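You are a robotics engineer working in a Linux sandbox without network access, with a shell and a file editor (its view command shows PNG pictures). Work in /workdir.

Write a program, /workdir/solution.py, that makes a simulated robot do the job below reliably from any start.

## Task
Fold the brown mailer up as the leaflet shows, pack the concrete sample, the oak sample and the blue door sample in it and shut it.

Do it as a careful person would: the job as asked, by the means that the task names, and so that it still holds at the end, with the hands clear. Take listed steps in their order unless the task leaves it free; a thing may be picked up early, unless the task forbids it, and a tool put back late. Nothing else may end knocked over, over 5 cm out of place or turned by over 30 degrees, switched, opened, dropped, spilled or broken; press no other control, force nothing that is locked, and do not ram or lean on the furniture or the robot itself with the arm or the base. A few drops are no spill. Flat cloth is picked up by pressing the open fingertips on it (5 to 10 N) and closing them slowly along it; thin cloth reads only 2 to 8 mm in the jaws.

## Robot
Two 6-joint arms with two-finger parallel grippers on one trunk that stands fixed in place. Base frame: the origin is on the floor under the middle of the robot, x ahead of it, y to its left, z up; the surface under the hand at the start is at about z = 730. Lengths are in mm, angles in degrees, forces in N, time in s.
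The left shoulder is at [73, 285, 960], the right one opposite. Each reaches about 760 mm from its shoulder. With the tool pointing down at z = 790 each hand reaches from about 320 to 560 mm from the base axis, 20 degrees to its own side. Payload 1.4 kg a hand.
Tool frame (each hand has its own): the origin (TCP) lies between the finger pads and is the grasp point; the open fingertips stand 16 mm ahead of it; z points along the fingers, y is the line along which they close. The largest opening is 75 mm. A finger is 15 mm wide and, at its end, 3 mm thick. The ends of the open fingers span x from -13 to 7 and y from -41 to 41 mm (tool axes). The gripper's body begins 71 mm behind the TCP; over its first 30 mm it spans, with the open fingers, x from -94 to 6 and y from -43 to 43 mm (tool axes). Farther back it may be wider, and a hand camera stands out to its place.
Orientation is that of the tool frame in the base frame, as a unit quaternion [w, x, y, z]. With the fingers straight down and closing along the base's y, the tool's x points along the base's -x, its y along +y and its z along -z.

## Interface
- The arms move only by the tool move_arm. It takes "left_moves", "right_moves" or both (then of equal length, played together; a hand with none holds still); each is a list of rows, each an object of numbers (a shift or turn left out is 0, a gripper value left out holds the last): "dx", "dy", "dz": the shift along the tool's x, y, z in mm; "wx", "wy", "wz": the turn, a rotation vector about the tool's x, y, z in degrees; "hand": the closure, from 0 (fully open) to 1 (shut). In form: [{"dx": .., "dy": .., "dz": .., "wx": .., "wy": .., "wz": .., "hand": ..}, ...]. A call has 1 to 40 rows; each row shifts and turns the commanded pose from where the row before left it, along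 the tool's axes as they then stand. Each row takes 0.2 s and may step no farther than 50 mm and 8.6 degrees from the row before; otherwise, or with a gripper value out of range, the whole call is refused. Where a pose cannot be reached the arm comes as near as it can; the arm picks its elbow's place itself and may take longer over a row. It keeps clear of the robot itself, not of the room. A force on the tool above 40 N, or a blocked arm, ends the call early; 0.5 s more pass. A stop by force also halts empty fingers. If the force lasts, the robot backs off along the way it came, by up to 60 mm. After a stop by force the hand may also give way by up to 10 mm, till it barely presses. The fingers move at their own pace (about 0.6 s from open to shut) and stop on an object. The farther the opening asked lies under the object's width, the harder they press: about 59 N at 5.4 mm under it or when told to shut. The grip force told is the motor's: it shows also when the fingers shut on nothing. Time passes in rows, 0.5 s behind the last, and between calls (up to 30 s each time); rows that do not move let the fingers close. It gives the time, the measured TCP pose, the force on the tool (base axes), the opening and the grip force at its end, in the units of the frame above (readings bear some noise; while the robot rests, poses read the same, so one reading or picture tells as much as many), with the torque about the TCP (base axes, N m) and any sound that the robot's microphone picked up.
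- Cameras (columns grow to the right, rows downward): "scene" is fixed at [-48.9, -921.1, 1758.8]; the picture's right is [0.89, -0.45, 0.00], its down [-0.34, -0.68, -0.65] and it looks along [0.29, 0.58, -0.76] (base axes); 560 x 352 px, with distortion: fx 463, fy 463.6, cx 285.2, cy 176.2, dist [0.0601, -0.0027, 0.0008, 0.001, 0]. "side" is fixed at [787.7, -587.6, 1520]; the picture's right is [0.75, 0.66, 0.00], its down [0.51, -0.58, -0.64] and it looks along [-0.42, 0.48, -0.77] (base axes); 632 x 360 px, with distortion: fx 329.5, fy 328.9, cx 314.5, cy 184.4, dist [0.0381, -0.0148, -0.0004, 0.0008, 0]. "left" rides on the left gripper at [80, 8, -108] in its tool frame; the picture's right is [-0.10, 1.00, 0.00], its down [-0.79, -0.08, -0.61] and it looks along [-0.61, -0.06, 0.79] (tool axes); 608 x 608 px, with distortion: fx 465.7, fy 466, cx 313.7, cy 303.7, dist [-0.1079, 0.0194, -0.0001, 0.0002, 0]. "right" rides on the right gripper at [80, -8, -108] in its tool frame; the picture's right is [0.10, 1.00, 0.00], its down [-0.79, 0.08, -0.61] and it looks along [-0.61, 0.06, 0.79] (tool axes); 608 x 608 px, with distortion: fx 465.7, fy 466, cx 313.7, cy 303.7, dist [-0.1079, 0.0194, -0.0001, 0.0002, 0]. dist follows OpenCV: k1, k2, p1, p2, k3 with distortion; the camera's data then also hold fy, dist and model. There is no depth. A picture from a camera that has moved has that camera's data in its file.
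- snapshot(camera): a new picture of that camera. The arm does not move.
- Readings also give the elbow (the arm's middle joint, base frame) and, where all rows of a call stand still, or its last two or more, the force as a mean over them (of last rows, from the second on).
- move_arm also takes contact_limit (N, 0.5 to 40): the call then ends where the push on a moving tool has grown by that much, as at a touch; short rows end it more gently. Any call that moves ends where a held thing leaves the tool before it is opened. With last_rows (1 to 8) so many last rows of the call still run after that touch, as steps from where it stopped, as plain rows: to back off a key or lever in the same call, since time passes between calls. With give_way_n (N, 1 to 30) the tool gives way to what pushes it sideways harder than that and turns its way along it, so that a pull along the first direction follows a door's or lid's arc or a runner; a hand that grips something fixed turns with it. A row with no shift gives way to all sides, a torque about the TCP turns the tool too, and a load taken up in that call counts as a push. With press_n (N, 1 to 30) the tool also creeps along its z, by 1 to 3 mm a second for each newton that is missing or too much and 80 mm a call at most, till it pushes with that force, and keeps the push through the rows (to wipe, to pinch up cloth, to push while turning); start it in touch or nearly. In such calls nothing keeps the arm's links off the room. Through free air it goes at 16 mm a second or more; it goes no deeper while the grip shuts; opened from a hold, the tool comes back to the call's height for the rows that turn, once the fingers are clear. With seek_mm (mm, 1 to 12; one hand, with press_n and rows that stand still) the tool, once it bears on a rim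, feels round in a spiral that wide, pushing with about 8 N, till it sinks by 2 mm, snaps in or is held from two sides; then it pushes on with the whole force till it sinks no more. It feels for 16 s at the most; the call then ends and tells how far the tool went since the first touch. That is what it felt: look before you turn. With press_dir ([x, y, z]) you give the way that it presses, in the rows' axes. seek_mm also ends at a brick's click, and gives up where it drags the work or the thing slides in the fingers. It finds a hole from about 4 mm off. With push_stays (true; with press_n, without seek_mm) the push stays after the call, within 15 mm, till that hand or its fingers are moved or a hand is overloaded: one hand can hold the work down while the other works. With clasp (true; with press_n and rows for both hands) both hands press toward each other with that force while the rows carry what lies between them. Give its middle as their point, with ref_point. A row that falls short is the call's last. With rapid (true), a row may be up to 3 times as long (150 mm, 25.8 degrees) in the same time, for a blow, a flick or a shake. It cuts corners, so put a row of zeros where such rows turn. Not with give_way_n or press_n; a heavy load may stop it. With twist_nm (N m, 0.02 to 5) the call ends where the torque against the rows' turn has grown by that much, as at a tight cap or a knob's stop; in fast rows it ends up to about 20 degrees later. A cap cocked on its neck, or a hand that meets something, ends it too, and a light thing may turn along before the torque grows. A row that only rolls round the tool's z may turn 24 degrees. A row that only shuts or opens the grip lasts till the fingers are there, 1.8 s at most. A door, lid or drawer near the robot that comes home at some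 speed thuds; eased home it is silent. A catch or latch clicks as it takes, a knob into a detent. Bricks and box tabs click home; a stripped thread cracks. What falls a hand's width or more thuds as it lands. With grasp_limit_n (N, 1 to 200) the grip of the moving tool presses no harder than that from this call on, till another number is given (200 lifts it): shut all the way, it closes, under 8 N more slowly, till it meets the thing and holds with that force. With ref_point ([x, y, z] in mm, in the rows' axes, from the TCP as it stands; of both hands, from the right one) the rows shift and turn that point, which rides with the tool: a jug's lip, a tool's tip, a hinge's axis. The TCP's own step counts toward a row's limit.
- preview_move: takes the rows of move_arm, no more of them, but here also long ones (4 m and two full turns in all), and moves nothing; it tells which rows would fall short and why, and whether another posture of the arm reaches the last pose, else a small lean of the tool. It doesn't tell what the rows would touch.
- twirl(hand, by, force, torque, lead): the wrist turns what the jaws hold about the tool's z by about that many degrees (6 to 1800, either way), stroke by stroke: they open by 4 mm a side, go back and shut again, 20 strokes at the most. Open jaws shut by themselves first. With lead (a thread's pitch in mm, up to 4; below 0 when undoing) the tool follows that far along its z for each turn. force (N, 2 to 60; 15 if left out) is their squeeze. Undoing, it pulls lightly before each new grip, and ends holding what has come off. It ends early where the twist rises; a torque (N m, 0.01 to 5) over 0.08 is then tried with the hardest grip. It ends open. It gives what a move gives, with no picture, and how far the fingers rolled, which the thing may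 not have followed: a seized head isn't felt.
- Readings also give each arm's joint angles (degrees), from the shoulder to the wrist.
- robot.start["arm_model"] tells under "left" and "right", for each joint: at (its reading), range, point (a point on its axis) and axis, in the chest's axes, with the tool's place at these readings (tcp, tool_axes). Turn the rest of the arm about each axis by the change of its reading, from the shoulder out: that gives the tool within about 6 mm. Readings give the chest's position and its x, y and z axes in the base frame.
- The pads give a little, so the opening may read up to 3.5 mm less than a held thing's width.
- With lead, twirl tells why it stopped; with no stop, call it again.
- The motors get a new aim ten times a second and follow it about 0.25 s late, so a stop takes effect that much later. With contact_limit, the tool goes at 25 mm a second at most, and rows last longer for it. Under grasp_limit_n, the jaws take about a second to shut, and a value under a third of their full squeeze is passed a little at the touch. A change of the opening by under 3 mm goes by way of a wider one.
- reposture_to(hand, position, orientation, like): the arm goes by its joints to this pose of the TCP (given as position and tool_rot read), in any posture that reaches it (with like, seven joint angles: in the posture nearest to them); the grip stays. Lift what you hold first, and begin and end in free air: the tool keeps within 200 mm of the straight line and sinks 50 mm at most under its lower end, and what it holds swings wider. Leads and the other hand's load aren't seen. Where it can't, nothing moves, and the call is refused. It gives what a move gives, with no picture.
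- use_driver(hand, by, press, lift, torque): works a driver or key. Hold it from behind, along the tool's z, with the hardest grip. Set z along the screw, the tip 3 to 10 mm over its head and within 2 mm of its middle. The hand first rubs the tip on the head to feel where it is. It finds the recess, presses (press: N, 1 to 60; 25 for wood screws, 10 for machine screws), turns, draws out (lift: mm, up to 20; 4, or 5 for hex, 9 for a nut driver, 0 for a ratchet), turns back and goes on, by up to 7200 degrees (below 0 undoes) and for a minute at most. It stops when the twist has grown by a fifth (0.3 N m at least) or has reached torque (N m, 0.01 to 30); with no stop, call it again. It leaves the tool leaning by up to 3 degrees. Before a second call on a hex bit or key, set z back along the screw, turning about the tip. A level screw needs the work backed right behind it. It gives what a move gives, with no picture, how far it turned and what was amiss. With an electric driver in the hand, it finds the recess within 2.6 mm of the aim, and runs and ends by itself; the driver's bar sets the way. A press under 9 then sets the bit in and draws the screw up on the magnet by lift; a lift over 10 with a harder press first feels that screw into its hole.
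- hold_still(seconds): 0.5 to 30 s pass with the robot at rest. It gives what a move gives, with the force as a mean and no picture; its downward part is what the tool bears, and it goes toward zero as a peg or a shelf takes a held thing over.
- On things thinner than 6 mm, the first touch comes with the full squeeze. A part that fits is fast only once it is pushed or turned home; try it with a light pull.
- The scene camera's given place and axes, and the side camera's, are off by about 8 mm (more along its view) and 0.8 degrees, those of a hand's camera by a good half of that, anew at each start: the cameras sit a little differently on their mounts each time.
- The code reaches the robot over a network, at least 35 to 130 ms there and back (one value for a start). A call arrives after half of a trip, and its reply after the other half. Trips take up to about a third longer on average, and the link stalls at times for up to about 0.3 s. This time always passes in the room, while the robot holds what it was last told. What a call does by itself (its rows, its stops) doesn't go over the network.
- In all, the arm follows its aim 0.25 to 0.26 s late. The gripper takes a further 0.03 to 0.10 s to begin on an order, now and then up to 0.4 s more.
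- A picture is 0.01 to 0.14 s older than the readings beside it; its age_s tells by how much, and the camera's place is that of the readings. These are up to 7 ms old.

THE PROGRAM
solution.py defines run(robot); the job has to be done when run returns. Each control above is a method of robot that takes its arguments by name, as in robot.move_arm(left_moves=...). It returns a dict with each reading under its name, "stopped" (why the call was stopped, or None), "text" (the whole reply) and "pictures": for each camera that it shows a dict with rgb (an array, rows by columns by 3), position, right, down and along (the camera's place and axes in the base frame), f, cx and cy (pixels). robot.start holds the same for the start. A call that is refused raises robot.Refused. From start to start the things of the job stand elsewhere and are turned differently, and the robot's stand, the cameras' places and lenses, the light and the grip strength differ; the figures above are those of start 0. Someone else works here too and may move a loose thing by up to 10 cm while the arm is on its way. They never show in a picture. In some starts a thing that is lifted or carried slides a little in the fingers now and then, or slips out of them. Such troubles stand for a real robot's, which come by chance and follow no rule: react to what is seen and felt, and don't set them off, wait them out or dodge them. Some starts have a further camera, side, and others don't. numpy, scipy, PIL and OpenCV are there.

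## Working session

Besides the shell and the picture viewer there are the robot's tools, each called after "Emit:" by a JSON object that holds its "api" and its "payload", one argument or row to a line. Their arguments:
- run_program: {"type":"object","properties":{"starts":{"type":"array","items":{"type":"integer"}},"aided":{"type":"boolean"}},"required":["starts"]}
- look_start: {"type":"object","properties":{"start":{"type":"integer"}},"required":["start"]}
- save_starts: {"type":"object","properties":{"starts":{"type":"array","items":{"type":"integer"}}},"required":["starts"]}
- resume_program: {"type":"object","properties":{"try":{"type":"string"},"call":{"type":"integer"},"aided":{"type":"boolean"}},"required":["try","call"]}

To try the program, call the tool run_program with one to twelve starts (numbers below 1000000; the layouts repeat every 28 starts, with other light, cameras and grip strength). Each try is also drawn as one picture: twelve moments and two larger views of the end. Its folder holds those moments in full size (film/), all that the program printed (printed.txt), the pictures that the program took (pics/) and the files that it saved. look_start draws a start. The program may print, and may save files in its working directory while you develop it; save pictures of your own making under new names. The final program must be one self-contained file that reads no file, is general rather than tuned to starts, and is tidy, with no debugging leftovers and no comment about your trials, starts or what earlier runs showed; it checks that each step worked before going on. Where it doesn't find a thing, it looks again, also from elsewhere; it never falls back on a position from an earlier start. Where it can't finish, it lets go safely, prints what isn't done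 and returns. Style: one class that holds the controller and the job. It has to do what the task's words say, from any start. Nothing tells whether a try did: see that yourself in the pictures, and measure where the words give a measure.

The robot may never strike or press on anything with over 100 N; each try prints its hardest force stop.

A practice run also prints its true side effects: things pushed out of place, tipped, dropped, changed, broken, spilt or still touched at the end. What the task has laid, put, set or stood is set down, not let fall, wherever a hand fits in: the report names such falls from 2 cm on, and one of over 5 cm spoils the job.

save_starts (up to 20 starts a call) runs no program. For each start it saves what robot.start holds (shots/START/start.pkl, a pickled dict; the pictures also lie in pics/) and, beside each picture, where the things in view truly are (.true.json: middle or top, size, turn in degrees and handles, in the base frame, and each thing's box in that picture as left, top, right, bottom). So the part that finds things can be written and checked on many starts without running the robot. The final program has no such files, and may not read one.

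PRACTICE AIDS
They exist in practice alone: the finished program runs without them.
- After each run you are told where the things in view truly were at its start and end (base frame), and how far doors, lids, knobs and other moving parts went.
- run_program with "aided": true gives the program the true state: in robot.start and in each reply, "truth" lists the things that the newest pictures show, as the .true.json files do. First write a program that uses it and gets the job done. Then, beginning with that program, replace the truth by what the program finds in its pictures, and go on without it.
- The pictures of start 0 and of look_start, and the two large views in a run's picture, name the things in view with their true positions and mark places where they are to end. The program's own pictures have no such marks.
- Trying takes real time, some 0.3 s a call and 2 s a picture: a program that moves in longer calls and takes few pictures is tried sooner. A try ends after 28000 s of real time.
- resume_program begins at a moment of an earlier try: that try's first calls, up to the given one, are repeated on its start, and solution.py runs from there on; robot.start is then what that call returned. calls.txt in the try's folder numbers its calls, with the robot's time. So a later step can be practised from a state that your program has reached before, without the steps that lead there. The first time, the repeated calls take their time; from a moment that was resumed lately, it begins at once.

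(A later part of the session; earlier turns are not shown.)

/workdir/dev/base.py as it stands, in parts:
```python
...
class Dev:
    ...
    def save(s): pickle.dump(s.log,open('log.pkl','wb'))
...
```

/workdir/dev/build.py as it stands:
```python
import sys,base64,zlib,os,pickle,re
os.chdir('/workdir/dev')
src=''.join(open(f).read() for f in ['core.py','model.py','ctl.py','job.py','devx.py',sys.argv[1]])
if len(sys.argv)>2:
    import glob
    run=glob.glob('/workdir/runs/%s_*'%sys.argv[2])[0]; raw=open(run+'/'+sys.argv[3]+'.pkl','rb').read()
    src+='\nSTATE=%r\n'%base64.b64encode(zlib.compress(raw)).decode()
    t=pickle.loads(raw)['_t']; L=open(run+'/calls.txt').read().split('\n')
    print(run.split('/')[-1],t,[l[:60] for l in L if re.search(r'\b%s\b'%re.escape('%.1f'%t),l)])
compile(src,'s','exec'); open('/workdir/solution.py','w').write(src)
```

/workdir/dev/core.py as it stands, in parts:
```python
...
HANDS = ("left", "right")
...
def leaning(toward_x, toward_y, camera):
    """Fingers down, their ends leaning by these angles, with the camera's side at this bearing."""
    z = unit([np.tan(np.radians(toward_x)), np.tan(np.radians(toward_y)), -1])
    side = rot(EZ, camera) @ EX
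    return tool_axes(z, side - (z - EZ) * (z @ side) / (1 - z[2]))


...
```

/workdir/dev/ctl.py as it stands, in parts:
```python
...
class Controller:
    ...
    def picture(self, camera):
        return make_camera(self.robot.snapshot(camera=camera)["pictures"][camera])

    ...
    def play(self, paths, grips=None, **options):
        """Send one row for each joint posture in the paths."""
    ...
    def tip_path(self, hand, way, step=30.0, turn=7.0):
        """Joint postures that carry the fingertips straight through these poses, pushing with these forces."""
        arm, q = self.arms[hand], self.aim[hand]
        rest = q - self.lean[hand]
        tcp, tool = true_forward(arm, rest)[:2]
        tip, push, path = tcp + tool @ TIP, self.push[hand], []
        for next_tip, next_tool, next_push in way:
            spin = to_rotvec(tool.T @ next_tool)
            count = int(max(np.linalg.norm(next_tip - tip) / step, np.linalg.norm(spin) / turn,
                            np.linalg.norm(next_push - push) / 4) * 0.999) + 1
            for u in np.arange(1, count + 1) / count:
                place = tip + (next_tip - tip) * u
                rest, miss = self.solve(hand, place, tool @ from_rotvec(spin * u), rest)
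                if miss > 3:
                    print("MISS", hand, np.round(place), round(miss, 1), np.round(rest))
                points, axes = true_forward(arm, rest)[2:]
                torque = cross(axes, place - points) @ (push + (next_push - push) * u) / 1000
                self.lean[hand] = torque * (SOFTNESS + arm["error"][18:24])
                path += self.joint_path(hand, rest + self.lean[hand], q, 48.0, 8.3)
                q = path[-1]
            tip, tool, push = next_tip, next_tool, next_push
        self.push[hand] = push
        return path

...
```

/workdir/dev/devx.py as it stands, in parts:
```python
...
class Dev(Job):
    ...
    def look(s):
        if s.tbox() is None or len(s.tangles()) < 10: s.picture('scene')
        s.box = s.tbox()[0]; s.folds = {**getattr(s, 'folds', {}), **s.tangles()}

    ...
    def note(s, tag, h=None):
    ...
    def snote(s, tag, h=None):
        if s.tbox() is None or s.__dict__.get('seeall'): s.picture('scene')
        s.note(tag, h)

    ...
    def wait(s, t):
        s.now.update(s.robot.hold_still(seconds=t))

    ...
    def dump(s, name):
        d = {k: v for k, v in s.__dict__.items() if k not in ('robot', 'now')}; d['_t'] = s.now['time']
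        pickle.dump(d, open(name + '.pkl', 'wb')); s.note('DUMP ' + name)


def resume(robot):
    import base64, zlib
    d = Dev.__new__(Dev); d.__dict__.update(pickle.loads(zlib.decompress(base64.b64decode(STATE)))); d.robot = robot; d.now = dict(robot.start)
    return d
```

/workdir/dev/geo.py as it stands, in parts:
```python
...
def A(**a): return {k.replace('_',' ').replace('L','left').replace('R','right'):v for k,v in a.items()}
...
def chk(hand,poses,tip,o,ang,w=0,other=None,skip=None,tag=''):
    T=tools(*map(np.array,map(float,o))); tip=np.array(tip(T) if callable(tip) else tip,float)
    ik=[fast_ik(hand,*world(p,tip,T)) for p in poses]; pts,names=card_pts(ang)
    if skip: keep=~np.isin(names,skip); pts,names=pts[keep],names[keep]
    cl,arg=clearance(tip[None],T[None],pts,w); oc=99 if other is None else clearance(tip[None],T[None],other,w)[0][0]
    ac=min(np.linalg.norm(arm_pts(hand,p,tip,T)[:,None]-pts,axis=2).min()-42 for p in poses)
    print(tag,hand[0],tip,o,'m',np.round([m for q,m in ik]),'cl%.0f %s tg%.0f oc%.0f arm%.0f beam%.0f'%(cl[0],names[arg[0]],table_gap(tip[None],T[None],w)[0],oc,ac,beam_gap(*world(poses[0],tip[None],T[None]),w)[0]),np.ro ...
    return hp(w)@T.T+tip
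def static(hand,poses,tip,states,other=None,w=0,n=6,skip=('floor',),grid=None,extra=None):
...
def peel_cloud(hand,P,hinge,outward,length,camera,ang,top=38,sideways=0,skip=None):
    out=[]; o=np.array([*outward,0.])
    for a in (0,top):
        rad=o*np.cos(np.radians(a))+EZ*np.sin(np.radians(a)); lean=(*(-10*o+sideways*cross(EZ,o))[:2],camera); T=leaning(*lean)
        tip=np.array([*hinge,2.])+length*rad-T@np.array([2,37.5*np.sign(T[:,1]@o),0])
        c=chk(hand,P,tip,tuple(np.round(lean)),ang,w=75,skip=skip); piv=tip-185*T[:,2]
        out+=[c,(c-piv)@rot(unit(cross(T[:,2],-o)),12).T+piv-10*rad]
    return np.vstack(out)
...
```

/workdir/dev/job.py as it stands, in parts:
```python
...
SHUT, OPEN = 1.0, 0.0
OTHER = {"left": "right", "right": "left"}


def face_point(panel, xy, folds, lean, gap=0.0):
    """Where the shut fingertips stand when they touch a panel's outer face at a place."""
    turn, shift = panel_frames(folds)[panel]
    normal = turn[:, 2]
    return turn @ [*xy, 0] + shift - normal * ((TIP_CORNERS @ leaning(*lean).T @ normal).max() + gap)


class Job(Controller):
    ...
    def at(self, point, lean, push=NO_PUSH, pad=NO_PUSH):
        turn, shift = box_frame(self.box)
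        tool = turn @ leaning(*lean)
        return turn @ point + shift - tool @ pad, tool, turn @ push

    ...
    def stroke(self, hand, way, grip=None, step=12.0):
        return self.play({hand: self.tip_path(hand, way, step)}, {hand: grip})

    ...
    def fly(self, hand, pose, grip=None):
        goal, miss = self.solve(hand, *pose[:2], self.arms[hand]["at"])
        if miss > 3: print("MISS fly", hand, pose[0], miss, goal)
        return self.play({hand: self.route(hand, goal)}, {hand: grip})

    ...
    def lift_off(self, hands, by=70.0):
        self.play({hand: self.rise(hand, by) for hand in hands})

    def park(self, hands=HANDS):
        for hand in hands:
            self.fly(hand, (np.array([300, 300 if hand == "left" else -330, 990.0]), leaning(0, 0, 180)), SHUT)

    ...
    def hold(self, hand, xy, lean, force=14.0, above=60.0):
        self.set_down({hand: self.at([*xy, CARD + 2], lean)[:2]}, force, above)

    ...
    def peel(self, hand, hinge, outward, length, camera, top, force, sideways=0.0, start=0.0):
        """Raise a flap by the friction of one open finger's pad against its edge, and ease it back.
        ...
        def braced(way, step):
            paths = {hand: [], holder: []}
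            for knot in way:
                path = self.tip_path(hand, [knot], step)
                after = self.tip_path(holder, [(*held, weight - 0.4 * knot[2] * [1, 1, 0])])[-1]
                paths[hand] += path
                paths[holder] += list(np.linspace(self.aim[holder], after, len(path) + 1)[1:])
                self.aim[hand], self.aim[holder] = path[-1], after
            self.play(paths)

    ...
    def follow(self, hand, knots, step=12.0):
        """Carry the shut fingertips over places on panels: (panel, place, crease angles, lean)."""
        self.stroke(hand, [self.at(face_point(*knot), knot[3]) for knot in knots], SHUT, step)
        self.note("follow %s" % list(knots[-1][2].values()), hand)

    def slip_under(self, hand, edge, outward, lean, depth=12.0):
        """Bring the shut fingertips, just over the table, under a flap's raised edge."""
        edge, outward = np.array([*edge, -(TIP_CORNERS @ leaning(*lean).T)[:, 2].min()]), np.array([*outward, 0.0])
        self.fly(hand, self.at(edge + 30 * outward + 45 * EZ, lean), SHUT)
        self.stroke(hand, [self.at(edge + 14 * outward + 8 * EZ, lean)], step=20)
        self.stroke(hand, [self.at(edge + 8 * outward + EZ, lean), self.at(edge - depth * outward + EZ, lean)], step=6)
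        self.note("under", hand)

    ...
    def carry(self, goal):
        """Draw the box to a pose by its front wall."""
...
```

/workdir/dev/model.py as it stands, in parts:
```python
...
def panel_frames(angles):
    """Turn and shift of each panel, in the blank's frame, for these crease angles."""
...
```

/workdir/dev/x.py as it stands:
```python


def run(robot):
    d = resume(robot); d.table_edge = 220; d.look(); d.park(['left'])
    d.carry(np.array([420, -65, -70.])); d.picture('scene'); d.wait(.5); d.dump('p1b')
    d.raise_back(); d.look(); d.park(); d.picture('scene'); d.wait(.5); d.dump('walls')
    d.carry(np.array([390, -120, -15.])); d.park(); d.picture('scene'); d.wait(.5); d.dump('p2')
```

```bash
cd /workdir/dev; cat >> job.py <<'E'

    def fold_ear(self, side, wall):
        self.look()
        ear, holder, y = f"{side} {wall} ear", OTHER[side], SIGN[side]
        self.hold(holder, (-5, -150 * y), (5, 10 * y * -1, 180 - 65 * y), 22)
        leans = EAR_LEANS[ear]
        place = (85.5 if wall == "back" else -85.5, 146 * y)
        knots = [(ear, place, {**self.folds, ear: angle}, lean) for angle, lean in zip(EAR_ANGLES, leans)]
        ready = face_point(*knots[0], gap=7)
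        self.fly(side, self.at(ready + [0, 45 * y, 30], leans[0]), SHUT)
        self.stroke(side, [self.at(ready + [0, 25 * y, 5], leans[0]), self.at(ready, leans[0])])
        self.note("ready", side)
        self.follow(side, knots[:3])
        self.follow(side, knots[3:5])
        self.follow(side, knots[5:])
        self.follow(side, knots[-2:2:-1])
        self.stroke(side, [self.at(face_point(*knots[3], gap=10), leans[3])])
        self.lift_off(HANDS)
E
python - <<'E'
s=open('/workdir/dev/job.py').read()
s=s.replace('''OTHER = {"left": "right", "right": "left"}
''','''OTHER = {"left": "right", "right": "left"}
SIGN = {"left": 1, "right": -1}
EAR_ANGLES = (0, 25, 55, 90, 125, 150, 176)
EAR_LEANS = {
    "right back ear": [(-30, 30, 150), (-20, 30, 135), (0, 30, 120), (10, 22, 120), (28, 22, 120), (38, 22, 120), (40, 22, 120)],
    "left back ear": [(-30, -38, 180), (-10, -48, 180), (18, -48, 180), (30, -40, 180), (32, -32, 165), (40, -30, 150), (40, -30, 135)],
    "right front ear": [(30, 25, 105), (28, 25, 105), (20, 20, 105), (12, 16, 105), (8, 16, 105), (6, 16, 105), (2, 16, 105)],
    "left front ear": [(30, -25, 255), (28, -25, 255), (20, -20, 255), (12, -16, 255), (8, -16, 255), (6, -16, 255), (2, -16, 255)],
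}
''')
s=s.replace("self.hold(holder, (-5, -150 * y), (5, 10 * y * -1, 180 - 65 * y), 22)","self.hold(holder, (-5, -150 * y), (5, 10 * y, 180 - 60 * y), 22)")
open('/workdir/dev/job.py','w').write(s)
open('/workdir/dev/x.py','w').write('''

def run(robot):
    d = resume(robot); d.seeall = True
    d.carry(np.array([440, -100, -29.])); d.picture('scene'); d.wait(.5); d.dump('r')
    d.fold_ear('right', 'back'); d.picture('scene'); d.note('done'); d.fold_ear('left', 'front'); d.look(); d.park(['left']); d.picture('scene'); d.wait(.5); d.dump('two')
    d.carry(np.array([440, -100, 27.])); d.picture('scene'); d.wait(.5); d.dump('l')
    d.fold_ear('left', 'back'); d.picture('scene'); d.note('done'); d.fold_ear('right', 'front'); d.look(); d.park(); d.picture('scene'); d.wait(.5); d.dump('ears')
''')
E
python build.py x.py 031 p2
```

```text
031_start17 357.5 ['182 357.5 s hold_still']
```

Emit:
{"api": "resume_program", "payload": {
  "try": "031_start17",
  "call": 182,
  "aided": true
}}

```text
start 17: the program ran to its end; ended at 494 s after 69 calls; force stops 0; side effects: none; picture: runs/032_start17/film.png
truly, at the start (base frame, mm): brown mailer middle [497.0, -192.0, 731.0], turned 170.0 degrees; concrete sample middle [383.0, 34.0, 738.0], turned -111.0 degrees; brown mailer inside top [496.0, -196.0, 733.0], turned 170.0 degrees; oak sample middle [540.0, 173.0, 738.0], turned -31.0 degrees; blue door sample middle [514.0, 70.0, 738.0], turned 167.0 degrees; soap pump middle [390.0, 425.0, 778.0], turned -90.0 degrees; swivel spout middle [509.0, 387.0, 842.0], turned 50.0 degrees; soap pump flange middle [320.0, 425.0, 760.0], turned -90.0 degrees; spout bush middle [300.0, 325.0, 747.0], turned -90.0 degrees; spout trim ring middle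 [370.0, 325.0, 736.0], turned -90.0 degrees; soap nozzle middle [461.0, 311.0, 742.0], turned 80.0 degrees; brown mailer right inner wall middle [281.0, -154.0, 731.0], turned to 0.0 degrees (shut 90.0, open 0.0); brown mailer right wall top middle [320.0, -161.0, 731.0], turned to 0.0 degrees (shut 90.0, open 0.0); brown mailer right outer wall middle [359.0, -168.0, 731.0], turned to 0.0 degrees (shut 90.0, open 0.0); brown mailer right front ear middle [388.0, -75.0, 731.0], turned to -0.0 degrees (shut 90.0, open 0.0); brown mailer right back ear middle [355.0, -265.0, 731.0], turned to 0.0 degrees (shut 90.0, open 0.0)
truly, at the end (base frame, mm): brown mailer middle [459.0, -98.0, 732.0], turned -69.0 degrees; concrete sample middle [370.0, 193.0, 738.0], turned -98.0 degrees; brown mailer inside top [463.0, -97.0, 733.0], turned -69.0 degrees; oak sample middle [563.0, 199.0, 738.0], turned -45.0 degrees; blue door sample middle [451.0, 205.0, 738.0], turned 135.0 degrees; spout bush middle [300.0, 325.0, 747.0], turned -90.0 degrees; swivel spout middle [509.0, 387.0, 842.0], turned 50.0 degrees; soap pump middle [390.0, 425.0, 778.0], turned -90.0 degrees; soap pump flange middle [320.0, 425.0, 760.0], turned -90.0 degrees; spout trim ring middle [370.0, 325.0, 736.0], turned -90.0 degrees; soap nozzle middle [461.0, 311.0, 742.0], turned 80.0 degrees; brown mailer right front ear middle [443.0, -214.0, 776.0], turned to 84.3 degrees (shut 90.0, open 0.0); brown mailer front wall middle [384.0, -126.0, 763.0], turned to 59.6 degrees (shut 90.0, open 0.0); brown mailer left inner wall middle [381.0, 107.0, 733.0], turned to 0.7 degrees (shut 90.0, open 0.0); brown mailer right wall top middle [523.0, -266.0, 732.0], turned to 1.2 degrees (shut 90.0, open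 0.0); brown mailer right outer wall middle [508.0, -229.0, 732.0], turned to 0.0 degrees (shut 90.0, open 0.0)
truly, parts that move: brown mailer right inner wall turns from 90 (shut) to 0 (open) degrees: 0 at the start, 0 to 0 on the way, -0 at the end; brown mailer right wall top turns from 90 (shut) to 0 (open) degrees: 0 at the start, -0.1 to 1.2 on the way, 1.2 at the end; brown mailer right outer wall turns from 90 (shut) to 0 (open) degrees: 0 at the start, -0.1 to 2 on the way, 0 at the end; brown mailer right front ear turns from 90 (shut) to 0 (open) degrees: -0 at the start, -0.9 to 165.4 on the way, 84.3 at the end; brown mailer right back ear turns from 90 (shut) to 0 (open) degrees: 0 at the start, -1.2 to 170.3 on the way, 87 at the end; brown mailer back wall turns from 90 (shut) to 0 (open) degrees: -0 at the start, -0 to 74.5 on the way, 56.4 at the end; brown mailer front wall turns from 90 (shut) to 0 (open) degrees: 70.4 at the start, 59.6 to 76.2 on the way, 59.6 at the end; brown mailer right lid wing turns from 90 (shut) to 0 (open) degrees: 0.5 at the start, 0.4 to 0.5 on the way, 0.4 at the end
=70 
follow [87.2, 0.4, 0.1, -0.1, 64.2, -0.8, 0.4, 7.7, -1.2, 70.5, 17.1, -0.0, 0.9, 55, -0.0, 0.8] t408 l(-40 136 32) e(-2 4 -3) F(-4 1 0) front=73 Lfe=44 
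follow [87.2, 0.4, 0.1, -0.1, 64.2, -0.8, 0.4, 7.7, -1.2, 70.5, 17.1, -0.0, 0.9, 125, -0.0, 0.8] t410 l(-25 86 37) e(4 6 -1) F(0 1 0) Lfe=114 front=67 
follow [87.2, 0.4, 0.1, -0.1, 64.2, -0.8, 0.4, 7.7, -1.2, 70.5, 17.1, -0.0, 0.9, 176, -0.0, 0.8] t412 l(-54 60 24) e(8 5 -3) F(-1 0 1) Lfe=163 front=61 back=58 
follow [87.2, 0.4, 0.1, -0.1, 64.2, -0.8, 0.4, 7.7, -1.2, 70.5, 17.1, -0.0, 0.9, 90, -0.0, 0.8] t414 l(-23 110 36) e(3 2 -3) F(3 1 -1) Lfe=88 back=0 
route left 0 0
DUMP two t422 Rbe=87 front=61 back=58 lid=8 tuck=17 
pinched t430 r(-69 -31 45) e(3 -3 2) F(0 0 0) box(2 0 -1) tilt0 front=75 back=57 lid=7 tuck=0 Lfe=84 
carried t435 r(-73 -30 43) e(-1 -2 0) F(-0 1 -1) box(2 -0 -1) tilt0 front=71 
DUMP l t437 box(2 -0 -1) tilt0 front=71 Rbe=87 Lfe=84 back=57 lid=7 
route left 0 0
ready t454 l(94 146 15) e(7 -0 2) F(-2 4 6) front=0 lid=0 
follow [87.0, 0.4, 0.1, 1.1, 56.8, -0.8, 0.4, 7.0, 55, 70.8, 17.1, 0.2, 0.9, 83.5, -0.0, 0.8] t456 l(54 134 35) e(8 2 -5) F(3 -0 -2) back=74 Lbe=35 
follow [87.0, 0.4, 0.1, 1.1, 56.8, -0.8, 0.4, 7.0, 125, 70.8, 17.1, 0.2, 0.9, 83.5, -0.0, 0.8] t458 l(47 83 38) e(6 7 -5) F(-1 6 0) box(16 -7 -5) tilt2 Lbe=99 Lfe=83 back=65 Ro=2 Lw=82 
follow [87.0, 0.4, 0.1, 1.1, 56.8, -0.8, 0.4, 7.0, 176, 70.8, 17.1, 0.2, 0.9, 83.5, -0.0, 0.8] t459 l(73 55 23) e(3 1 -2) F(1 -1 2) box(16 -7 -5) tilt0 Ro=0 Lbe=153 Lw=57 back=56 front=71 
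follow [87.0, 0.4, 0.1, 1.1, 56.8, -0.8, 0.4, 7.0, 90, 70.8, 17.1, 0.2, 0.9, 83.5, -0.0, 0.8] t462 l(40 104 43) e(4 -0 -4) F(2 -2 -2) box(16 -7 -5) tilt0 Lbe=79 front=0 
done t465 box(16 -7 -5) tilt0 Lfe=83 Rbe=87 Lbe=78 Lw=57 
ready t476 r(-84 -149 21) e(-2 -3 1) F(2 -2 -0) Lw=0 front=71 
follow [87.0, 0.4, -0.0, 1.2, 56.8, 55, 56.9, 7.0, 78.3, 70.8, 17.1, 0.0, 0.8, 83.4, -0.0, 0.7] t478 r(-42 -137 35) e(-4 -5 -0) F(-2 0 -0) front=75 Rfe=41 
follow [87.0, 0.4, -0.0, 1.2, 56.8, 125, 56.9, 7.0, 78.3, 70.8, 17.1, 0.0, 0.8, 83.4, -0.0, 0.7] t479 r(-28 -86 39) e(1 -6 1) F(-0 -1 0) Rfe=116 front=67 
follow [87.0, 0.4, -0.0, 1.2, 56.8, 176, 56.9, 7.0, 78.3, 70.8, 17.1, 0.0, 0.8, 83.4, -0.0, 0.7] t481 r(-58 -58 29) e(3 -4 2) F(2 -1 -0) Rfe=165 front=60 back=56 
follow [87.0, 0.4, -0.0, 1.2, 56.8, 90, 56.9, 7.0, 78.3, 70.8, 17.1, 0.0, 0.8, 83.4, -0.0, 0.7] t483 r(-27 -111 40) e(-1 -3 1) F(2 -1 0) Rfe=87 back=0 
route left 0 0
DUMP ears t494 Rfe=84 front=60
```

```bash
cd /workdir; sed -i 's/self.note("follow %s" % list(knots\[-1\]\[2\].values()), hand)/self.note("follow %s" % knots[-1][2].get(knots[-1][0]), hand)/' dev/job.py; sed 's/follow \[[^]]*\]/follow/' runs/032_start17/printed.txt | head -16; ls runs/032_start17/pics | tail -3; python - <<'E'
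from PIL import Image
import glob
f=sorted(glob.glob('/workdir/runs/032_start17/pics/*scene.png'))[-1]
im=Image.open(f); im.crop((130,40,430,260)).resize((1200,880),Image.BICUBIC).save('/tmp/m.png')
E
```

```text
pinched t363 r(-71 -32 43) e(1 -4 0) F(0 -1 -1) front=76 back=65 
carried t368 r(-72 -31 45) e(0 -3 2) F(-0 1 -0) box(-2 1 0) tilt0 front=70 back=64 
DUMP r t371 box(-2 1 0) tilt0 front=70 back=64 lid=8 tuck=17 
route left 0 0
route right 0 0
ready t387 r(85 -150 17) e(-1 -4 1) F(-2 -1 1) front=0 lid=0 tuck=0 
follow t389 r(47 -137 38) e(5 -4 0) F(3 -1 -3) box(0 0 0) tilt1 back=70 Rbe=42 
follow t391 r(34 -83 40) e(-1 -5 -1) F(-1 -1 -0) Rbe=119 back=65 front=70 
follow t392 r(65 -58 25) e(-1 -4 -1) F(-2 -1 2) Rbe=170 back=58 lid=8 
follow t394 r(32 -110 45) e(2 -2 2) F(0 -1 -2) Rbe=88 lid=0 front=0 
done t398 Rbe=87 
ready t407 l(-79 149 20) e(4 3 0) F(1 0 1) front=70 
follow t408 l(-40 136 32) e(-2 4 -3) F(-4 1 0) front=73 Lfe=44 
follow t410 l(-25 86 37) e(4 6 -1) F(0 1 0) Lfe=114 front=67 
follow t412 l(-54 60 24) e(8 5 -3) F(-1 0 1) Lfe=163 front=61 back=58 
follow t414 l(-23 110 36) e(3 2 -3) F(3 1 -1) Lfe=88 back=0 
284_scene.png
298_scene.json
298_scene.png
```

View /tmp/m.png

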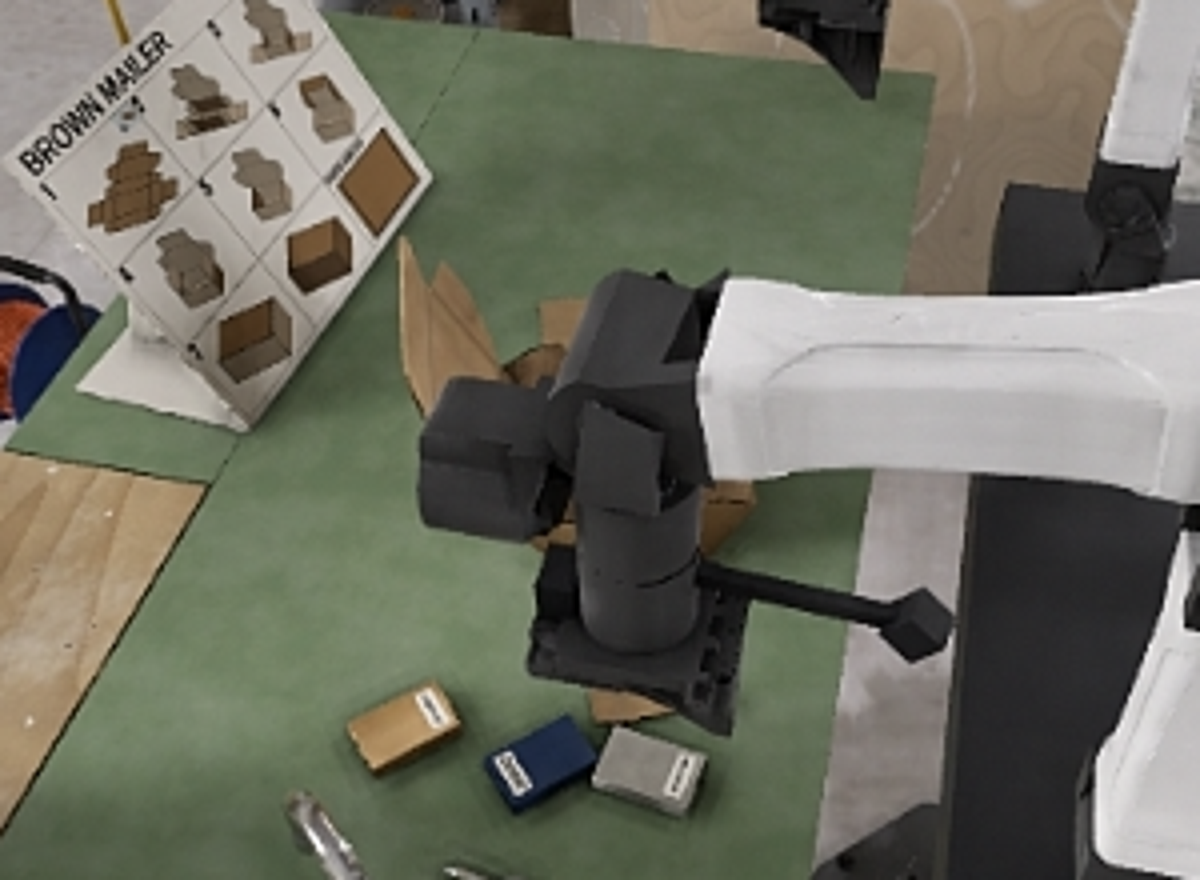

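```bash
cd /workdir/dev; cat > c.py <<'E'
from geo import *
B=dict(back=60,lid=8,tuck=17,front=62,L_front_ear=85,R_front_ear=85,L_back_ear=85,R_back_ear=85)
rows=[(3,8,14,48,0),(25,10,13,48,0),(50,10,13,48,0),(75,10,13,46,0),(92,12,15,42,40),(92,28,28,25,70),(92,45,45,8,75),(91,55,65,0,64),(90,62,88,0,44),(90,70,110,0,9)]
def fork(side,o,t,i,tilt,w,hx=10,X=-12):
    y={'left':1,'right':-1}[side]; ang={side+' outer':o,side+' top':t,side+' inner':i}
    R,sh=panel_frames(ang)[side+' inner']; lean=(hx,-y*tilt,180); T=leaning(*lean); inward=T[:,1]*np.sign(T[:,1]@[0,-y,0])
    return R@[X,240*y,-2.0]+sh-inward*(w/2+1.5),lean,ang
for side,P in (('right',[(420,-90,0),(450,-90,0),(430,-90,-10),(430,-90,10)]),('left',[(420,-90,0),(450,-90,0),(430,-90,-10),(430,-90,10)])):
  cl=[]
  for r in rows:
    tip,lean,ang=fork(side,*r); w=0 if r[4]<20 else 40 if r[4]<55 else 75
    cl.append(chk(side,P,tip,lean,{**A(**B),**ang},w=w,skip=[side+' inner',side+' outer',side+' top']))
  peel_cloud(side,P,(0,179.8*(1 if side=='left' else -1)),(0,1 if side=='left' else -1),73.1,180,A(**B),skip=[side+' inner',side+' outer',side+' top'])
  o='left' if side=='right' else 'right'; y=1 if o=='left' else -1
  for xy in ((-15,45),(-25,60),(-10,70)):
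    static(o,P[:2],(xy[0],xy[1]*y,4),[A(**B)],other=np.vstack(cl[5:]),n=2)
E
python c.py
```

```text
 r [ -11.9 -236.9   26.3] (10, 48, 180) m [36. 32. 40. 14.] cl113 right wing tg36 oc99 arm204 beam118 [-24.  54.  90.  52. 136. -31.]
 r [ -11.9 -216.8   75. ] (10, 48, 180) m [33. 30. 40. 13.] cl100 right wing tg85 oc99 arm196 beam119 [-21.  45.  93.  55. 137. -27.]
 r [ -11.9 -174.7  115.5] (10, 48, 180) m [35. 32. 40. 16.] cl74 right front ear tg125 oc99 arm177 beam127 [-15.  36.  98.  53. 138. -18.]
 r [ -11.9 -119.5  134.5] (10, 46, 180) m [42. 41. 43. 27.] cl57 right front ear tg147 oc99 arm153 beam135 [ -6.  29. 104.  44. 136.  -5.]
 r [-10.9 -90.8 118.2] (10, 42, 180) m [46. 46. 49. 37.] cl30 right front ear tg124 oc99 arm133 beam129 [ -1.  28. 108.  35. 132.   3.]
 r [-10.7 -84.3  98.2] (10, 25, 180) m [56. 52. 60. 46.] cl22 right front ear tg106 oc99 arm126 beam128 [  8.  25. 109.  32. 113.  10.]
 r [-11.5 -77.6  75.3] (10, 8, 180) m [55. 51. 56. 50.] cl14 right front ear tg98 oc99 arm110 beam122 [ 17.  28. 107.  33.  95.  17.]
 r [-12.  -79.4  52.1] (10, 0, 180) m [55. 51. 55. 53.] cl11 right front ear tg78 oc99 arm106 beam115 [ 20.  32. 105.  33.  87.  20.]
 r [-12.  -89.3  30.3] (10, 0, 180) m [60. 56. 59. 57.] cl2 right front ear tg57 oc99 arm104 beam112 [ 19.  35. 108.  28.  87.  18.]
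 r [-12.  -99.3  20.1] (10, 0, 180) m [62. 58. 62. 59.] cl-3 right front ear tg46 oc99 arm94 beam111 [ 17.  35. 109.  26.  87.  17.]
 r [   2.  -216.     8.5] (np.float64(0.0), np.float64(10.0), np.float64(180.0)) m [48. 43. 55. 37.] cl21 right wing tg27 oc99 arm90 beam147 [ -5.  46.  96.  40. 100.  -5.]
 r [   2.  -200.5   53.5] (np.float64(0.0), np.float64(10.0), np.float64(180.0)) m [41. 36. 47. 31.] cl16 right wing tg72 oc99 arm101 beam153 [ -3.  40.  94.  47. 100.  -3.]
   [-15.  45.   4.] (10, 0, 195) m28 cl2 tg29 oc13 c41.6
   [-15.  45.   4.] (20, 0, 195) m53 cl-1 tg27 oc17 c43.9
   [-25.  60.   4.] (10, 10, 195) m18 cl4 tg30 oc13 c36.5
   [-25.  60.   4.] (10, 10, 240) m13 cl-2 tg28 oc22 c45.4
   [-10.  70.   4.] (10, 0, 180) m31 cl2 tg30 oc37 c10.3
   [-10.  70.   4.] (10, -10, 165) m49 cl-0 tg28 oc30 c20.6
 l [-11.9 236.9  26.3] (10, -48, 180) m [41. 41. 40. 43.] cl113 left wing tg35 oc99 arm204 beam118 [ -3.  43. 113.  12.  43.  -8.]
 l [-11.9 216.8  75. ] (10, -48, 180) m [42. 42. 40. 45.] cl100 left wing tg84 oc99 arm196 beam119 [ -6.  35. 113.  17.  44. -12.]
 l [-11.9 174.7 115.5] (10, -48, 180) m [44. 43. 41. 49.] cl74 left front ear tg124 oc99 arm177 beam127 [-12.  29. 111.  18.  46. -21.]
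 l [-11.9 119.5 134.5] (10, -46, 180) m [49. 49. 45. 56.] cl57 left front ear tg146 oc99 arm153 beam135 [-20.  28. 107.  17.  51. -30.]
 l [-10.9  90.8 118.2] (10, -42, 180) m [55. 54. 50. 61.] cl30 left front ear tg122 oc99 arm133 beam130 [-26.  32. 104.  16.  57. -34.]
 l [-10.7  84.3  98.2] (10, -25, 180) m [59. 54. 49. 64.] cl22 left front ear tg104 oc99 arm126 beam128 [-32.  36.  93.  29.  74. -35.]
 l [-11.5  77.6  75.3] (10, -8, 180) m [44. 39. 39. 45.] cl14 left front ear tg95 oc99 arm110 beam121 [-39.  45.  78.  44.  90. -39.]
 l [-12.   79.4  52.1] (10, 0, 180) m [38. 33. 35. 37.] cl11 left front ear tg78 oc99 arm106 beam115 [-41.  52.  71.  50.  97. -40.]
 l [-12.   89.3  30.3] (10, 0, 180) m [43. 38. 40. 42.] cl2 left front ear tg57 oc99 arm104 beam112 [-40.  52.  76.  45.  96. -39.]
 l [-12.   99.3  20.1] (10, 0, 180) m [46. 41. 43. 45.] cl-3 left front ear tg46 oc99 arm94 beam111 [-39.  52.  79.  42.  96. -39.]
 l [  2.  216.    8.5] (np.float64(-0.0), np.float64(-10.0), np.float64(180.0)) m [50. 44. 36. 57.] cl21 left wing tg27 oc99 arm90 beam147 [-19.  49.  90.  38.  81. -20.]
 l [  2.  200.5  53.5] (np.float64(-0.0), np.float64(-10.0), np.float64(180.0)) m [42. 36. 29. 48.] cl16 left wing tg72 oc99 arm101 beam153 [-21.  44.  86.  46.  81. -22.]
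   [-15. -45.   4.] (20, 0, 165) m57 cl-1 tg28 oc18 c41.0
   [-15. -45.   4.] (10, 0, 165) m59 cl2 tg30 oc13 c41.3
   [-25. -60.   4.] (10, -10, 165) m54 cl4 tg28 oc14 c32.1
   [-25. -60.   4.] (0, 0, 195) m44 cl2 tg31 oc12 c45.3
   [-10. -70.   4.] (10, 0, 180) m59 cl2 tg30 oc37 c10.3
   [-10. -70.   4.] (10, 10, 195) m64 cl-0 tg30 oc30 c20.6
```

```bash
cd /workdir/dev; cat >> job.py <<'E'

    def glide(self, hand, knots, step=9.0):
        """Pass through poses while the jaws go to these openings: (pose, opening)."""
        path, grips = [], []
        for pose, opening in knots:
            part = self.tip_path(hand, [pose], step)
            stages = np.clip(int(abs(opening - self.opening[hand]) / 3.3), 1, len(part))
            share = np.ceil(np.arange(1, len(part) + 1) * stages / len(part)) / stages
            grips += list(1 - (self.opening[hand] + (opening - self.opening[hand]) * share) / 75)
            path, self.opening[hand] = path + part, opening
        self.play({hand: path}, {hand: grips})

    def fork(self, side, outer, top, inner, tilt, opening):
        """The pose in which the leading finger's tip lies on an inner wall while the other finger trails outside."""
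        y = SIGN[side]
        turn, shift = panel_frames({side + " outer": outer, side + " top": top, side + " inner": inner})[side + " inner"]
        lean = (10, -y * tilt, 180)
        inward = leaning(*lean)[:, 1] * -y
        return self.at(turn @ [-8, 240 * y, -2.5] + shift - inward * (opening / 2 + 1.5), lean), opening

    def roll_up(self, side):
        self.look()
        y = SIGN[side]
        self.hold(OTHER[side], (-10, -72 * y), (10, 0, 180), 22, 95)
        for _ in range(4):
            self.look()
            turn, shift = panel_frames(self.folds)[side + " inner"]
            height = (turn @ [0, 252.9 * y, 0] + shift)[2]
            print("edge height", height)
            if height > 13.5:
                break
            self.peel(side, (0, 179.8 * y), (0, y), 73.1, 180, 40, 13, start=np.degrees(np.arcsin(max(height, 0) / 73.1)))
        self.slip_under(side, (-8, 251 * y), (0, y), (10, -48 * y, 180))
        self.opening = {side: 0}
        for rows in (((3, 8, 14, 48, 0), (25, 10, 13, 48, 0), (50, 10, 13, 48, 0)), ((75, 10, 13, 46, 0), (94, 12, 15, 42, 40)),
                     ((94, 28, 28, 25, 75),), ((93, 45, 45, 8, 75),), ((91, 55, 65, 0, 64),)):
            self.glide(side, [self.fork(side, *row) for row in rows])
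            self.snote("fork %s" % (rows[-1],), side)
E
cat > x.py <<'E'


def run(robot):
    d = resume(robot); d.seeall = True
    d.carry(np.array([435, -90, 0.])); d.picture('scene'); d.wait(.5); d.dump('mid')
    d.roll_up('right'); d.picture('right'); d.picture('side'); d.wait(.5); d.dump('forked')
    d.lift_off(['left'], 110)
    for row in ((90, 62, 88, 0, 44), (90, 70, 100, 0, 22), (90, 80, 100, 0, 9), (90, 90, 90, 0, 0)):
        d.glide('right', [d.fork('right', *row)]); d.wait(.5); d.snote('fork %s' % (row,), 'right'); print(d.now['right_grip_width'])
    d.picture('right'); d.picture('side')
E
python build.py x.py 032 ears
```

```text
032_start17 493.6 ['251 493.6 s hold_still']
```

Emit:
{"api": "resume_program", "payload": {
  "try": "032_start17",
  "call": 251,
  "aided": true
}}

```text
start 17: the program crashed; ended at 513 s after 12 calls; force stops 0; side effects: none; picture: runs/033_start17/film.png
truly, at the start (base frame, mm): brown mailer middle [497.0, -192.0, 731.0], turned 170.0 degrees; concrete sample middle [383.0, 34.0, 738.0], turned -111.0 degrees; brown mailer inside top [496.0, -196.0, 733.0], turned 170.0 degrees; oak sample middle [540.0, 173.0, 738.0], turned -31.0 degrees; blue door sample middle [514.0, 70.0, 738.0], turned 167.0 degrees; soap pump middle [390.0, 425.0, 778.0], turned -90.0 degrees; swivel spout middle [509.0, 387.0, 842.0], turned 50.0 degrees; soap pump flange middle [320.0, 425.0, 760.0], turned -90.0 degrees; spout bush middle [300.0, 325.0, 747.0], turned -90.0 degrees; spout trim ring middle [370.0, 325.0, 736.0], turned -90.0 degrees; soap nozzle middle [461.0, 311.0, 742.0], turned 80.0 degrees; brown mailer right inner wall middle [281.0, -154.0, 731.0], turned to 0.0 degrees (shut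 90.0, open 0.0); brown mailer right wall top middle [320.0, -161.0, 731.0], turned to 0.0 degrees (shut 90.0, open 0.0); brown mailer right outer wall middle [359.0, -168.0, 731.0], turned to 0.0 degrees (shut 90.0, open 0.0); brown mailer right front ear middle [388.0, -75.0, 731.0], turned to -0.0 degrees (shut 90.0, open 0.0); brown mailer right back ear middle [355.0, -265.0, 731.0], turned to 0.0 degrees (shut 90.0, open 0.0)
truly, at the end (base frame, mm): brown mailer middle [433.0, -89.0, 731.0], turned -90.0 degrees; concrete sample middle [371.0, 195.0, 738.0], turned -96.0 degrees; brown mailer inside top [437.0, -89.0, 733.0], turned -90.0 degrees; oak sample middle [564.0, 200.0, 738.0], turned -45.0 degrees; blue door sample middle [460.0, 213.0, 738.0], turned 146.0 degrees; brown mailer left front ear middle [385.0, 14.0, 774.0], turned to 82.3 degrees (shut 90.0, open 0.0); brown mailer right front ear middle [387.0, -194.0, 774.0], turned to 81.9 degrees (shut 90.0, open 0.0); brown mailer front wall middle [359.0, -90.0, 766.0], turned to 71.0 degrees (shut 90.0, open 0.0); brown mailer left back ear middle [490.0, 14.0, 776.0], turned to 83.6 degrees (shut 90.0, open 0.0); brown mailer left outer wall middle [432.0, 51.0, 732.0], turned to 0.0 degrees (shut 90.0, open 0.0); brown mailer left lid wing middle [541.0, 18.0, 856.0], turned to 58.2 degrees (shut 90.0, open 0.0); brown mailer back wall middle [515.0, -89.0, 762.0], turned to 55.9 degrees (shut 90.0, open 0.0); brown mailer left wall top middle [431.0, 90.0, 732.0], turned to 0.8 degrees (shut 90.0, open 0.0); brown mailer right outer wall middle [434.0, -229.0, 732.0], turned to 0.0 degrees (shut 90.0, open 0.0); brown mailer lid middle [563.0, -88.0, 845.0], turned to 6.7 degrees (shut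 90.0, open 0.0); brown mailer right back ear middle [492.0, -191.0, 776.0], turned to 86.5 degrees (shut 90.0, open 0.0)
truly, parts that move: brown mailer right inner wall turns from 90 (shut) to 0 (open) degrees: 0 at the start, 0 to 0 on the way, -0 at the end; brown mailer right wall top turns from 90 (shut) to 0 (open) degrees: 0 at the start, -0.1 to 1.6 on the way, 1 at the end; brown mailer right outer wall turns from 90 (shut) to 0 (open) degrees: 0 at the start, -0.1 to 2 on the way, 0 at the end; brown mailer right front ear turns from 90 (shut) to 0 (open) degrees: -0 at the start, -0.8 to 160.8 on the way, 81.9 at the end; brown mailer right back ear turns from 90 (shut) to 0 (open) degrees: 0 at the start, -1.2 to 169.8 on the way, 86.5 at the end; brown mailer right lid wing turns from 90 (shut) to 0 (open) degrees: 0.4 at the start, 0.4 to 0.4 on the way, 0.4 at the end; brown mailer tuck flap turns from 90 (shut) to 0 (open) degrees: 17.2 at the start, 17.1 to 17.2 on the way, 17.1 at the end; brown mailer front wall turns from 90 (shut) to 0 (open) degrees: 70.5 at the start, 61 to 76.5 on the way, 71 at the end
pinched t500 r(-71 -29 44) e(1 -1 2) F(1 0 1) box(1 -2 0) tilt0 Rfe=82 Lfe=82 Lbe=84 front=75 back=54 lid=7 
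carried t506 r(-72 -30 45) e(-0 -2 2) F(-0 0 0) box(-2 1 0) tilt0 front=71 Rbe=86 back=56 
DUMP mid t508 box(-2 1 0) tilt0 Rfe=82 front=71 Rbe=86 Lfe=82 back=56 lid=7 Lbe=84 
route left 0 0
Traceback (most recent call last):
  File "solution.py", line 958, in run
    d.roll_up('right'); d.picture('right'); d.picture('side'); d.wait(.5); d.dump('forked')
    ~~~~~~~~~^^^^^^^^^
  File "solution.py", line 843, in roll_up
    self.hold(OTHER[side], (-10, -72 * y), (10, 0, 180), 22, 95)
    ~~~~~~~~~^^^^^^^^^^^^^^^^^^^^^^^^^^^^^^^^^^^^^^^^^^^^^^^^^^^
  File "solution.py", line 643, in hold
    self.set_down({hand: self.at([*xy, CARD + 2], lean)[:2]}, force, above)
    ~~~~~~~~~~~~~^^^^^^^^^^^^^^^^^^^^^^^^^^^^^^^^^^^^^^^^^^^^^^^^^^^^^^^^^^
  File "solution.py", line 638, in set_down
    self.play({h: self.tip_path(h, [(tip - 10 * tool[:, 2], tool, NO_PUSH)])
    ~~~~~~~~~^^^^^^^^^^^^^^^^^^^^^^^^^^^^^^^^^^^^^^^^^^^^^^^^^^^^^^^^^^^^^^^
  File "solution.py", line 419, in play
    reply = self.robot.move_arm(**{h + "_moves": r for h, r in rows.items()}, **options)
Refused: row 4 steps farther than a row can; nothing moved
```

```bash
cd /workdir/dev; python - <<'E'
s=open('ctl.py').read()
s=s.replace("        self.push[hand] = push\n        return path","        self.aim[hand], self.push[hand] = q, push\n        return path")
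open('ctl.py','w').write(s)
s=open('job.py').read()
s=s.replace('''                path = self.tip_path(hand, [knot], step)
                after''','''                path, before = self.tip_path(hand, [knot], step), self.aim[holder]
                after''')
s=s.replace('''np.linspace(self.aim[holder], after, len(path) + 1)[1:])
                self.aim[hand], self.aim[holder] = path[-1], after
''','''np.linspace(before, after, len(path) + 1)[1:])
''')
open('job.py','w').write(s)
s=open('x.py').read()
s=s.replace("    d.carry(np.array([435, -90, 0.])); d.picture('scene'); d.wait(.5); d.dump('mid')\n","")
open('x.py','w').write(s)
E
python build.py x.py 033 mid
```

```text
033_start17 508.5 ['261 508.5 s hold_still']
```

Emit:
{"api": "resume_program", "payload": {
  "try": "033_start17",
  "call": 261,
  "aided": true
}}

```text
start 17: the program crashed; ended at 562 s after 39 calls; force stops 1, the hardest at 49 N; side effects: sample mailer right inner is still touched; picture: runs/034_start17/film.png
truly, at the start (base frame, mm): brown mailer middle [497.0, -192.0, 731.0], turned 170.0 degrees; concrete sample middle [383.0, 34.0, 738.0], turned -111.0 degrees; brown mailer inside top [496.0, -196.0, 733.0], turned 170.0 degrees; oak sample middle [540.0, 173.0, 738.0], turned -31.0 degrees; blue door sample middle [514.0, 70.0, 738.0], turned 167.0 degrees; soap pump middle [390.0, 425.0, 778.0], turned -90.0 degrees; swivel spout middle [509.0, 387.0, 842.0], turned 50.0 degrees; soap pump flange middle [320.0, 425.0, 760.0], turned -90.0 degrees; spout bush middle [300.0, 325.0, 747.0], turned -90.0 degrees; spout trim ring middle [370.0, 325.0, 736.0], turned -90.0 degrees; soap nozzle middle [461.0, 311.0, 742.0], turned 80.0 degrees; brown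 mailer right inner wall middle [281.0, -154.0, 731.0], turned to 0.0 degrees (shut 90.0, open 0.0); brown mailer right wall top middle [320.0, -161.0, 731.0], turned to 0.0 degrees (shut 90.0, open 0.0); brown mailer right outer wall middle [359.0, -168.0, 731.0], turned to 0.0 degrees (shut 90.0, open 0.0); brown mailer right front ear middle [388.0, -75.0, 731.0], turned to -0.0 degrees (shut 90.0, open 0.0); brown mailer right back ear middle [355.0, -265.0, 731.0], turned to 0.0 degrees (shut 90.0, open 0.0)
truly, at the end (base frame, mm): brown mailer middle [431.0, -81.0, 731.0], turned -90.0 degrees; concrete sample middle [370.0, 200.0, 738.0], turned -89.0 degrees; brown mailer inside top [435.0, -81.0, 733.0], turned -90.0 degrees; oak sample middle [564.0, 200.0, 738.0], turned -45.0 degrees; blue door sample middle [461.0, 220.0, 738.0], turned 148.0 degrees; brown mailer right wall top middle [431.0, -171.0, 807.0], turned to 15.1 degrees (shut 90.0, open 0.0); brown mailer right inner wall middle [431.0, -135.0, 802.0], turned to 77.8 degrees (shut 90.0, open 0.0); brown mailer right outer wall middle [431.0, -179.0, 768.0], turned to 99.5 degrees (shut 90.0, open 0.0); brown mailer right front ear middle [376.0, -171.0, 775.0], turned to 111.2 degrees (shut 90.0, open 0.0); brown mailer right back ear middle [488.0, -173.0, 775.0], turned to 108.0 degrees (shut 90.0, open 0.0); brown mailer left front ear middle [378.0, 22.0, 775.0], turned to 82.2 degrees (shut 90.0, open 0.0); brown mailer front wall middle [353.0, -81.0, 764.0], turned to 63.1 degrees (shut 90.0, open 0.0); brown mailer left back ear middle [487.0, 22.0, 776.0], turned to 83.4 degrees (shut 90.0, open 0.0); brown mailer back wall middle [511.0, -81.0, 763.0], turned to 58.9 degrees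 (shut 90.0, open 0.0); brown mailer left lid wing middle [534.0, 25.0, 858.0], turned to 58.1 degrees (shut 90.0, open 0.0); brown mailer left outer wall middle [431.0, 59.0, 732.0], turned to 0.2 degrees (shut 90.0, open 0.0)
truly, parts that move: brown mailer right inner wall turns from 90 (shut) to 0 (open) degrees: 0 at the start, 0 to 82.9 on the way, 77.8 at the end; brown mailer right wall top turns from 90 (shut) to 0 (open) degrees: 0 at the start, 0 to 21 on the way, 15.1 at the end; brown mailer right outer wall turns from 90 (shut) to 0 (open) degrees: 0 at the start, 0 to 99.5 on the way, 99.5 at the end; brown mailer right front ear turns from 90 (shut) to 0 (open) degrees: -0 at the start, -0 to 111.2 on the way, 111.2 at the end; brown mailer right back ear turns from 90 (shut) to 0 (open) degrees: 0 at the start, 0 to 108 on the way, 108 at the end; brown mailer front wall turns from 90 (shut) to 0 (open) degrees: 61.1 at the start, 61.1 to 76.5 on the way, 63.1 at the end; brown mailer left inner wall turns from 90 (shut) to 0 (open) degrees: 0.7 at the start, 0.6 to 0.7 on the way, 0.6 at the end; brown mailer left front ear turns from 90 (shut) to 0 (open) degrees: 82.3 at the start, 82.2 to 82.3 on the way, 82.2 at the end
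route left 0 0
edge height 1.4708005196337623
in t522 r(1 -211 5) e(-1 4 1) F(-1 -12 1) lid=0 
arc t524 r(1 -199 29) e(-1 4 -1) F(-1 -10 6) Ri=26 Rt=14 
off t528 r(2 -234 64) e(-0 -3 -0) F(1 0 -0) Ri=9 Rt=0 
edge height 11.821608102904623
in t532 r(1 -209 7) e(-1 5 1) F(0 -13 1) Ri=10 
arc t535 r(1 -200 26) e(-1 4 -1) F(-2 -9 6) Ri=30 Rt=12 
off t539 r(2 -235 61) e(-0 -4 -1) F(1 -0 -1) Ri=11 Rt=0 
edge height 15.747193160785223
under t544 r(-8 -243 4) e(0 -4 1) F(3 -4 -3) Ri=12 Rbe=0 
fork (50, 10, 13, 48, 0) t548 r(-8 -180 113) e(-0 -5 -2) F(2 -2 -2) Ri=22 Rt=9 Ro=42 Rbe=86 
fork (94, 12, 15, 42, 40) t552 r(-9 -89 120) e(-2 -2 2) F(1 -1 1) Rt=8 front=70 Ro=91 Rfe=91 Rbe=91 
fork (94, 28, 28, 25, 75) t553 r(-9 -83 99) e(-2 -0 4) F(-3 -0 2) Ri=32 Rt=16 Rfe=106 Ro=96 Rbe=101 
fork (93, 45, 45, 8, 75) t554 r(-9 -77 78) e(-2 -1 3) F(-4 -1 2) Ri=63 Rt=21 
fork (91, 55, 65, 0, 64) t556 r(-12 -73 67) e(-4 6 15) F(-2 -4 27) Rt=11 Ri=83 Rfe=107 front=69 
DUMP forked t557 Ri=82 Rt=11 Lfe=82 Ro=97 Rfe=109 Lbe=84 Rbe=103 front=68 back=57 
Traceback (most recent call last):
  File "solution.py", line 959, in run
    d.glide('right', [d.fork('right', *row)]); d.wait(.5); d.snote('fork %s' % (row,), 'right'); print(d.now['right_grip_width'])
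    ~~~~~~~^^^^^^^^^^^^^^^^^^^^^^^^^^^^^^^^^^
  File "solution.py", line 829, in glide
    self.play({hand: path}, {hand: grips})
    ~~~~~~~~~^^^^^^^^^^^^^^^^^^^^^^^^^^^^^
  File "solution.py", line 426, in play
    raise Setback(reply["stopped"] or "a pose was out of reach")
<run_path>.Setback: stopped in row 3 (right hand): the force on the tool passed its limit at 49 N (the readings are from after the stop); the commanded pose is now the measured one
```

```bash
cd /workdir/dev; python - <<'E'
s=open('job.py').read()
a=s.index("        self.slip_under(side, (-8, 251 * y)")
s=s[:a]+'''        self.wait(.5); self.dump("peeled" + side)

    def roll_over(self, side):
        y = SIGN[side]
        self.slip_under(side, (-8, 249 * y), (0, y), (10, -48 * y, 180))
        self.opening = {side: 0}
        for rows in (((3, 8, 14, 48, 0), (25, 9, 18, 48, 0), (50, 9, 21, 48, 0)), ((72, 8, 22, 46, 0), (86, 8, 22, 42, 40)),
                     ((86, 14, 40, 27, 75),), ((86, 20, 68, 10, 75),), ((87, 28, 92, 0, 68),)):
            self.glide(side, [self.fork(side, *row) for row in rows])
            self.snote("fork %s" % (rows[-1],), side)
'''
open('job.py','w').write(s)
E
cat > x.py <<'E'


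def run(robot):
    d = resume(robot); d.seeall = True
    d.roll_up('right'); d.roll_over('right'); d.picture('right'); d.picture('side'); d.wait(.5); d.dump('forked')
    for row in ((89, 38, 102, 0, 48), (90, 48, 112, 0, 28), (90, 60, 120, 0, 12), (90, 60, 120, 0, 0)):
        d.glide('right', [d.fork('right', *row)]); d.wait(.5); d.snote('fork %s' % (row,), 'right'); print(d.now['right_grip_width'], d.now['right_grasp_force'])
    d.picture('right'); d.picture('left'); d.picture('side'); d.wait(.5); d.dump('pinched')
E
python build.py x.py 033 mid
```

```text
033_start17 508.5 ['261 508.5 s hold_still']
```

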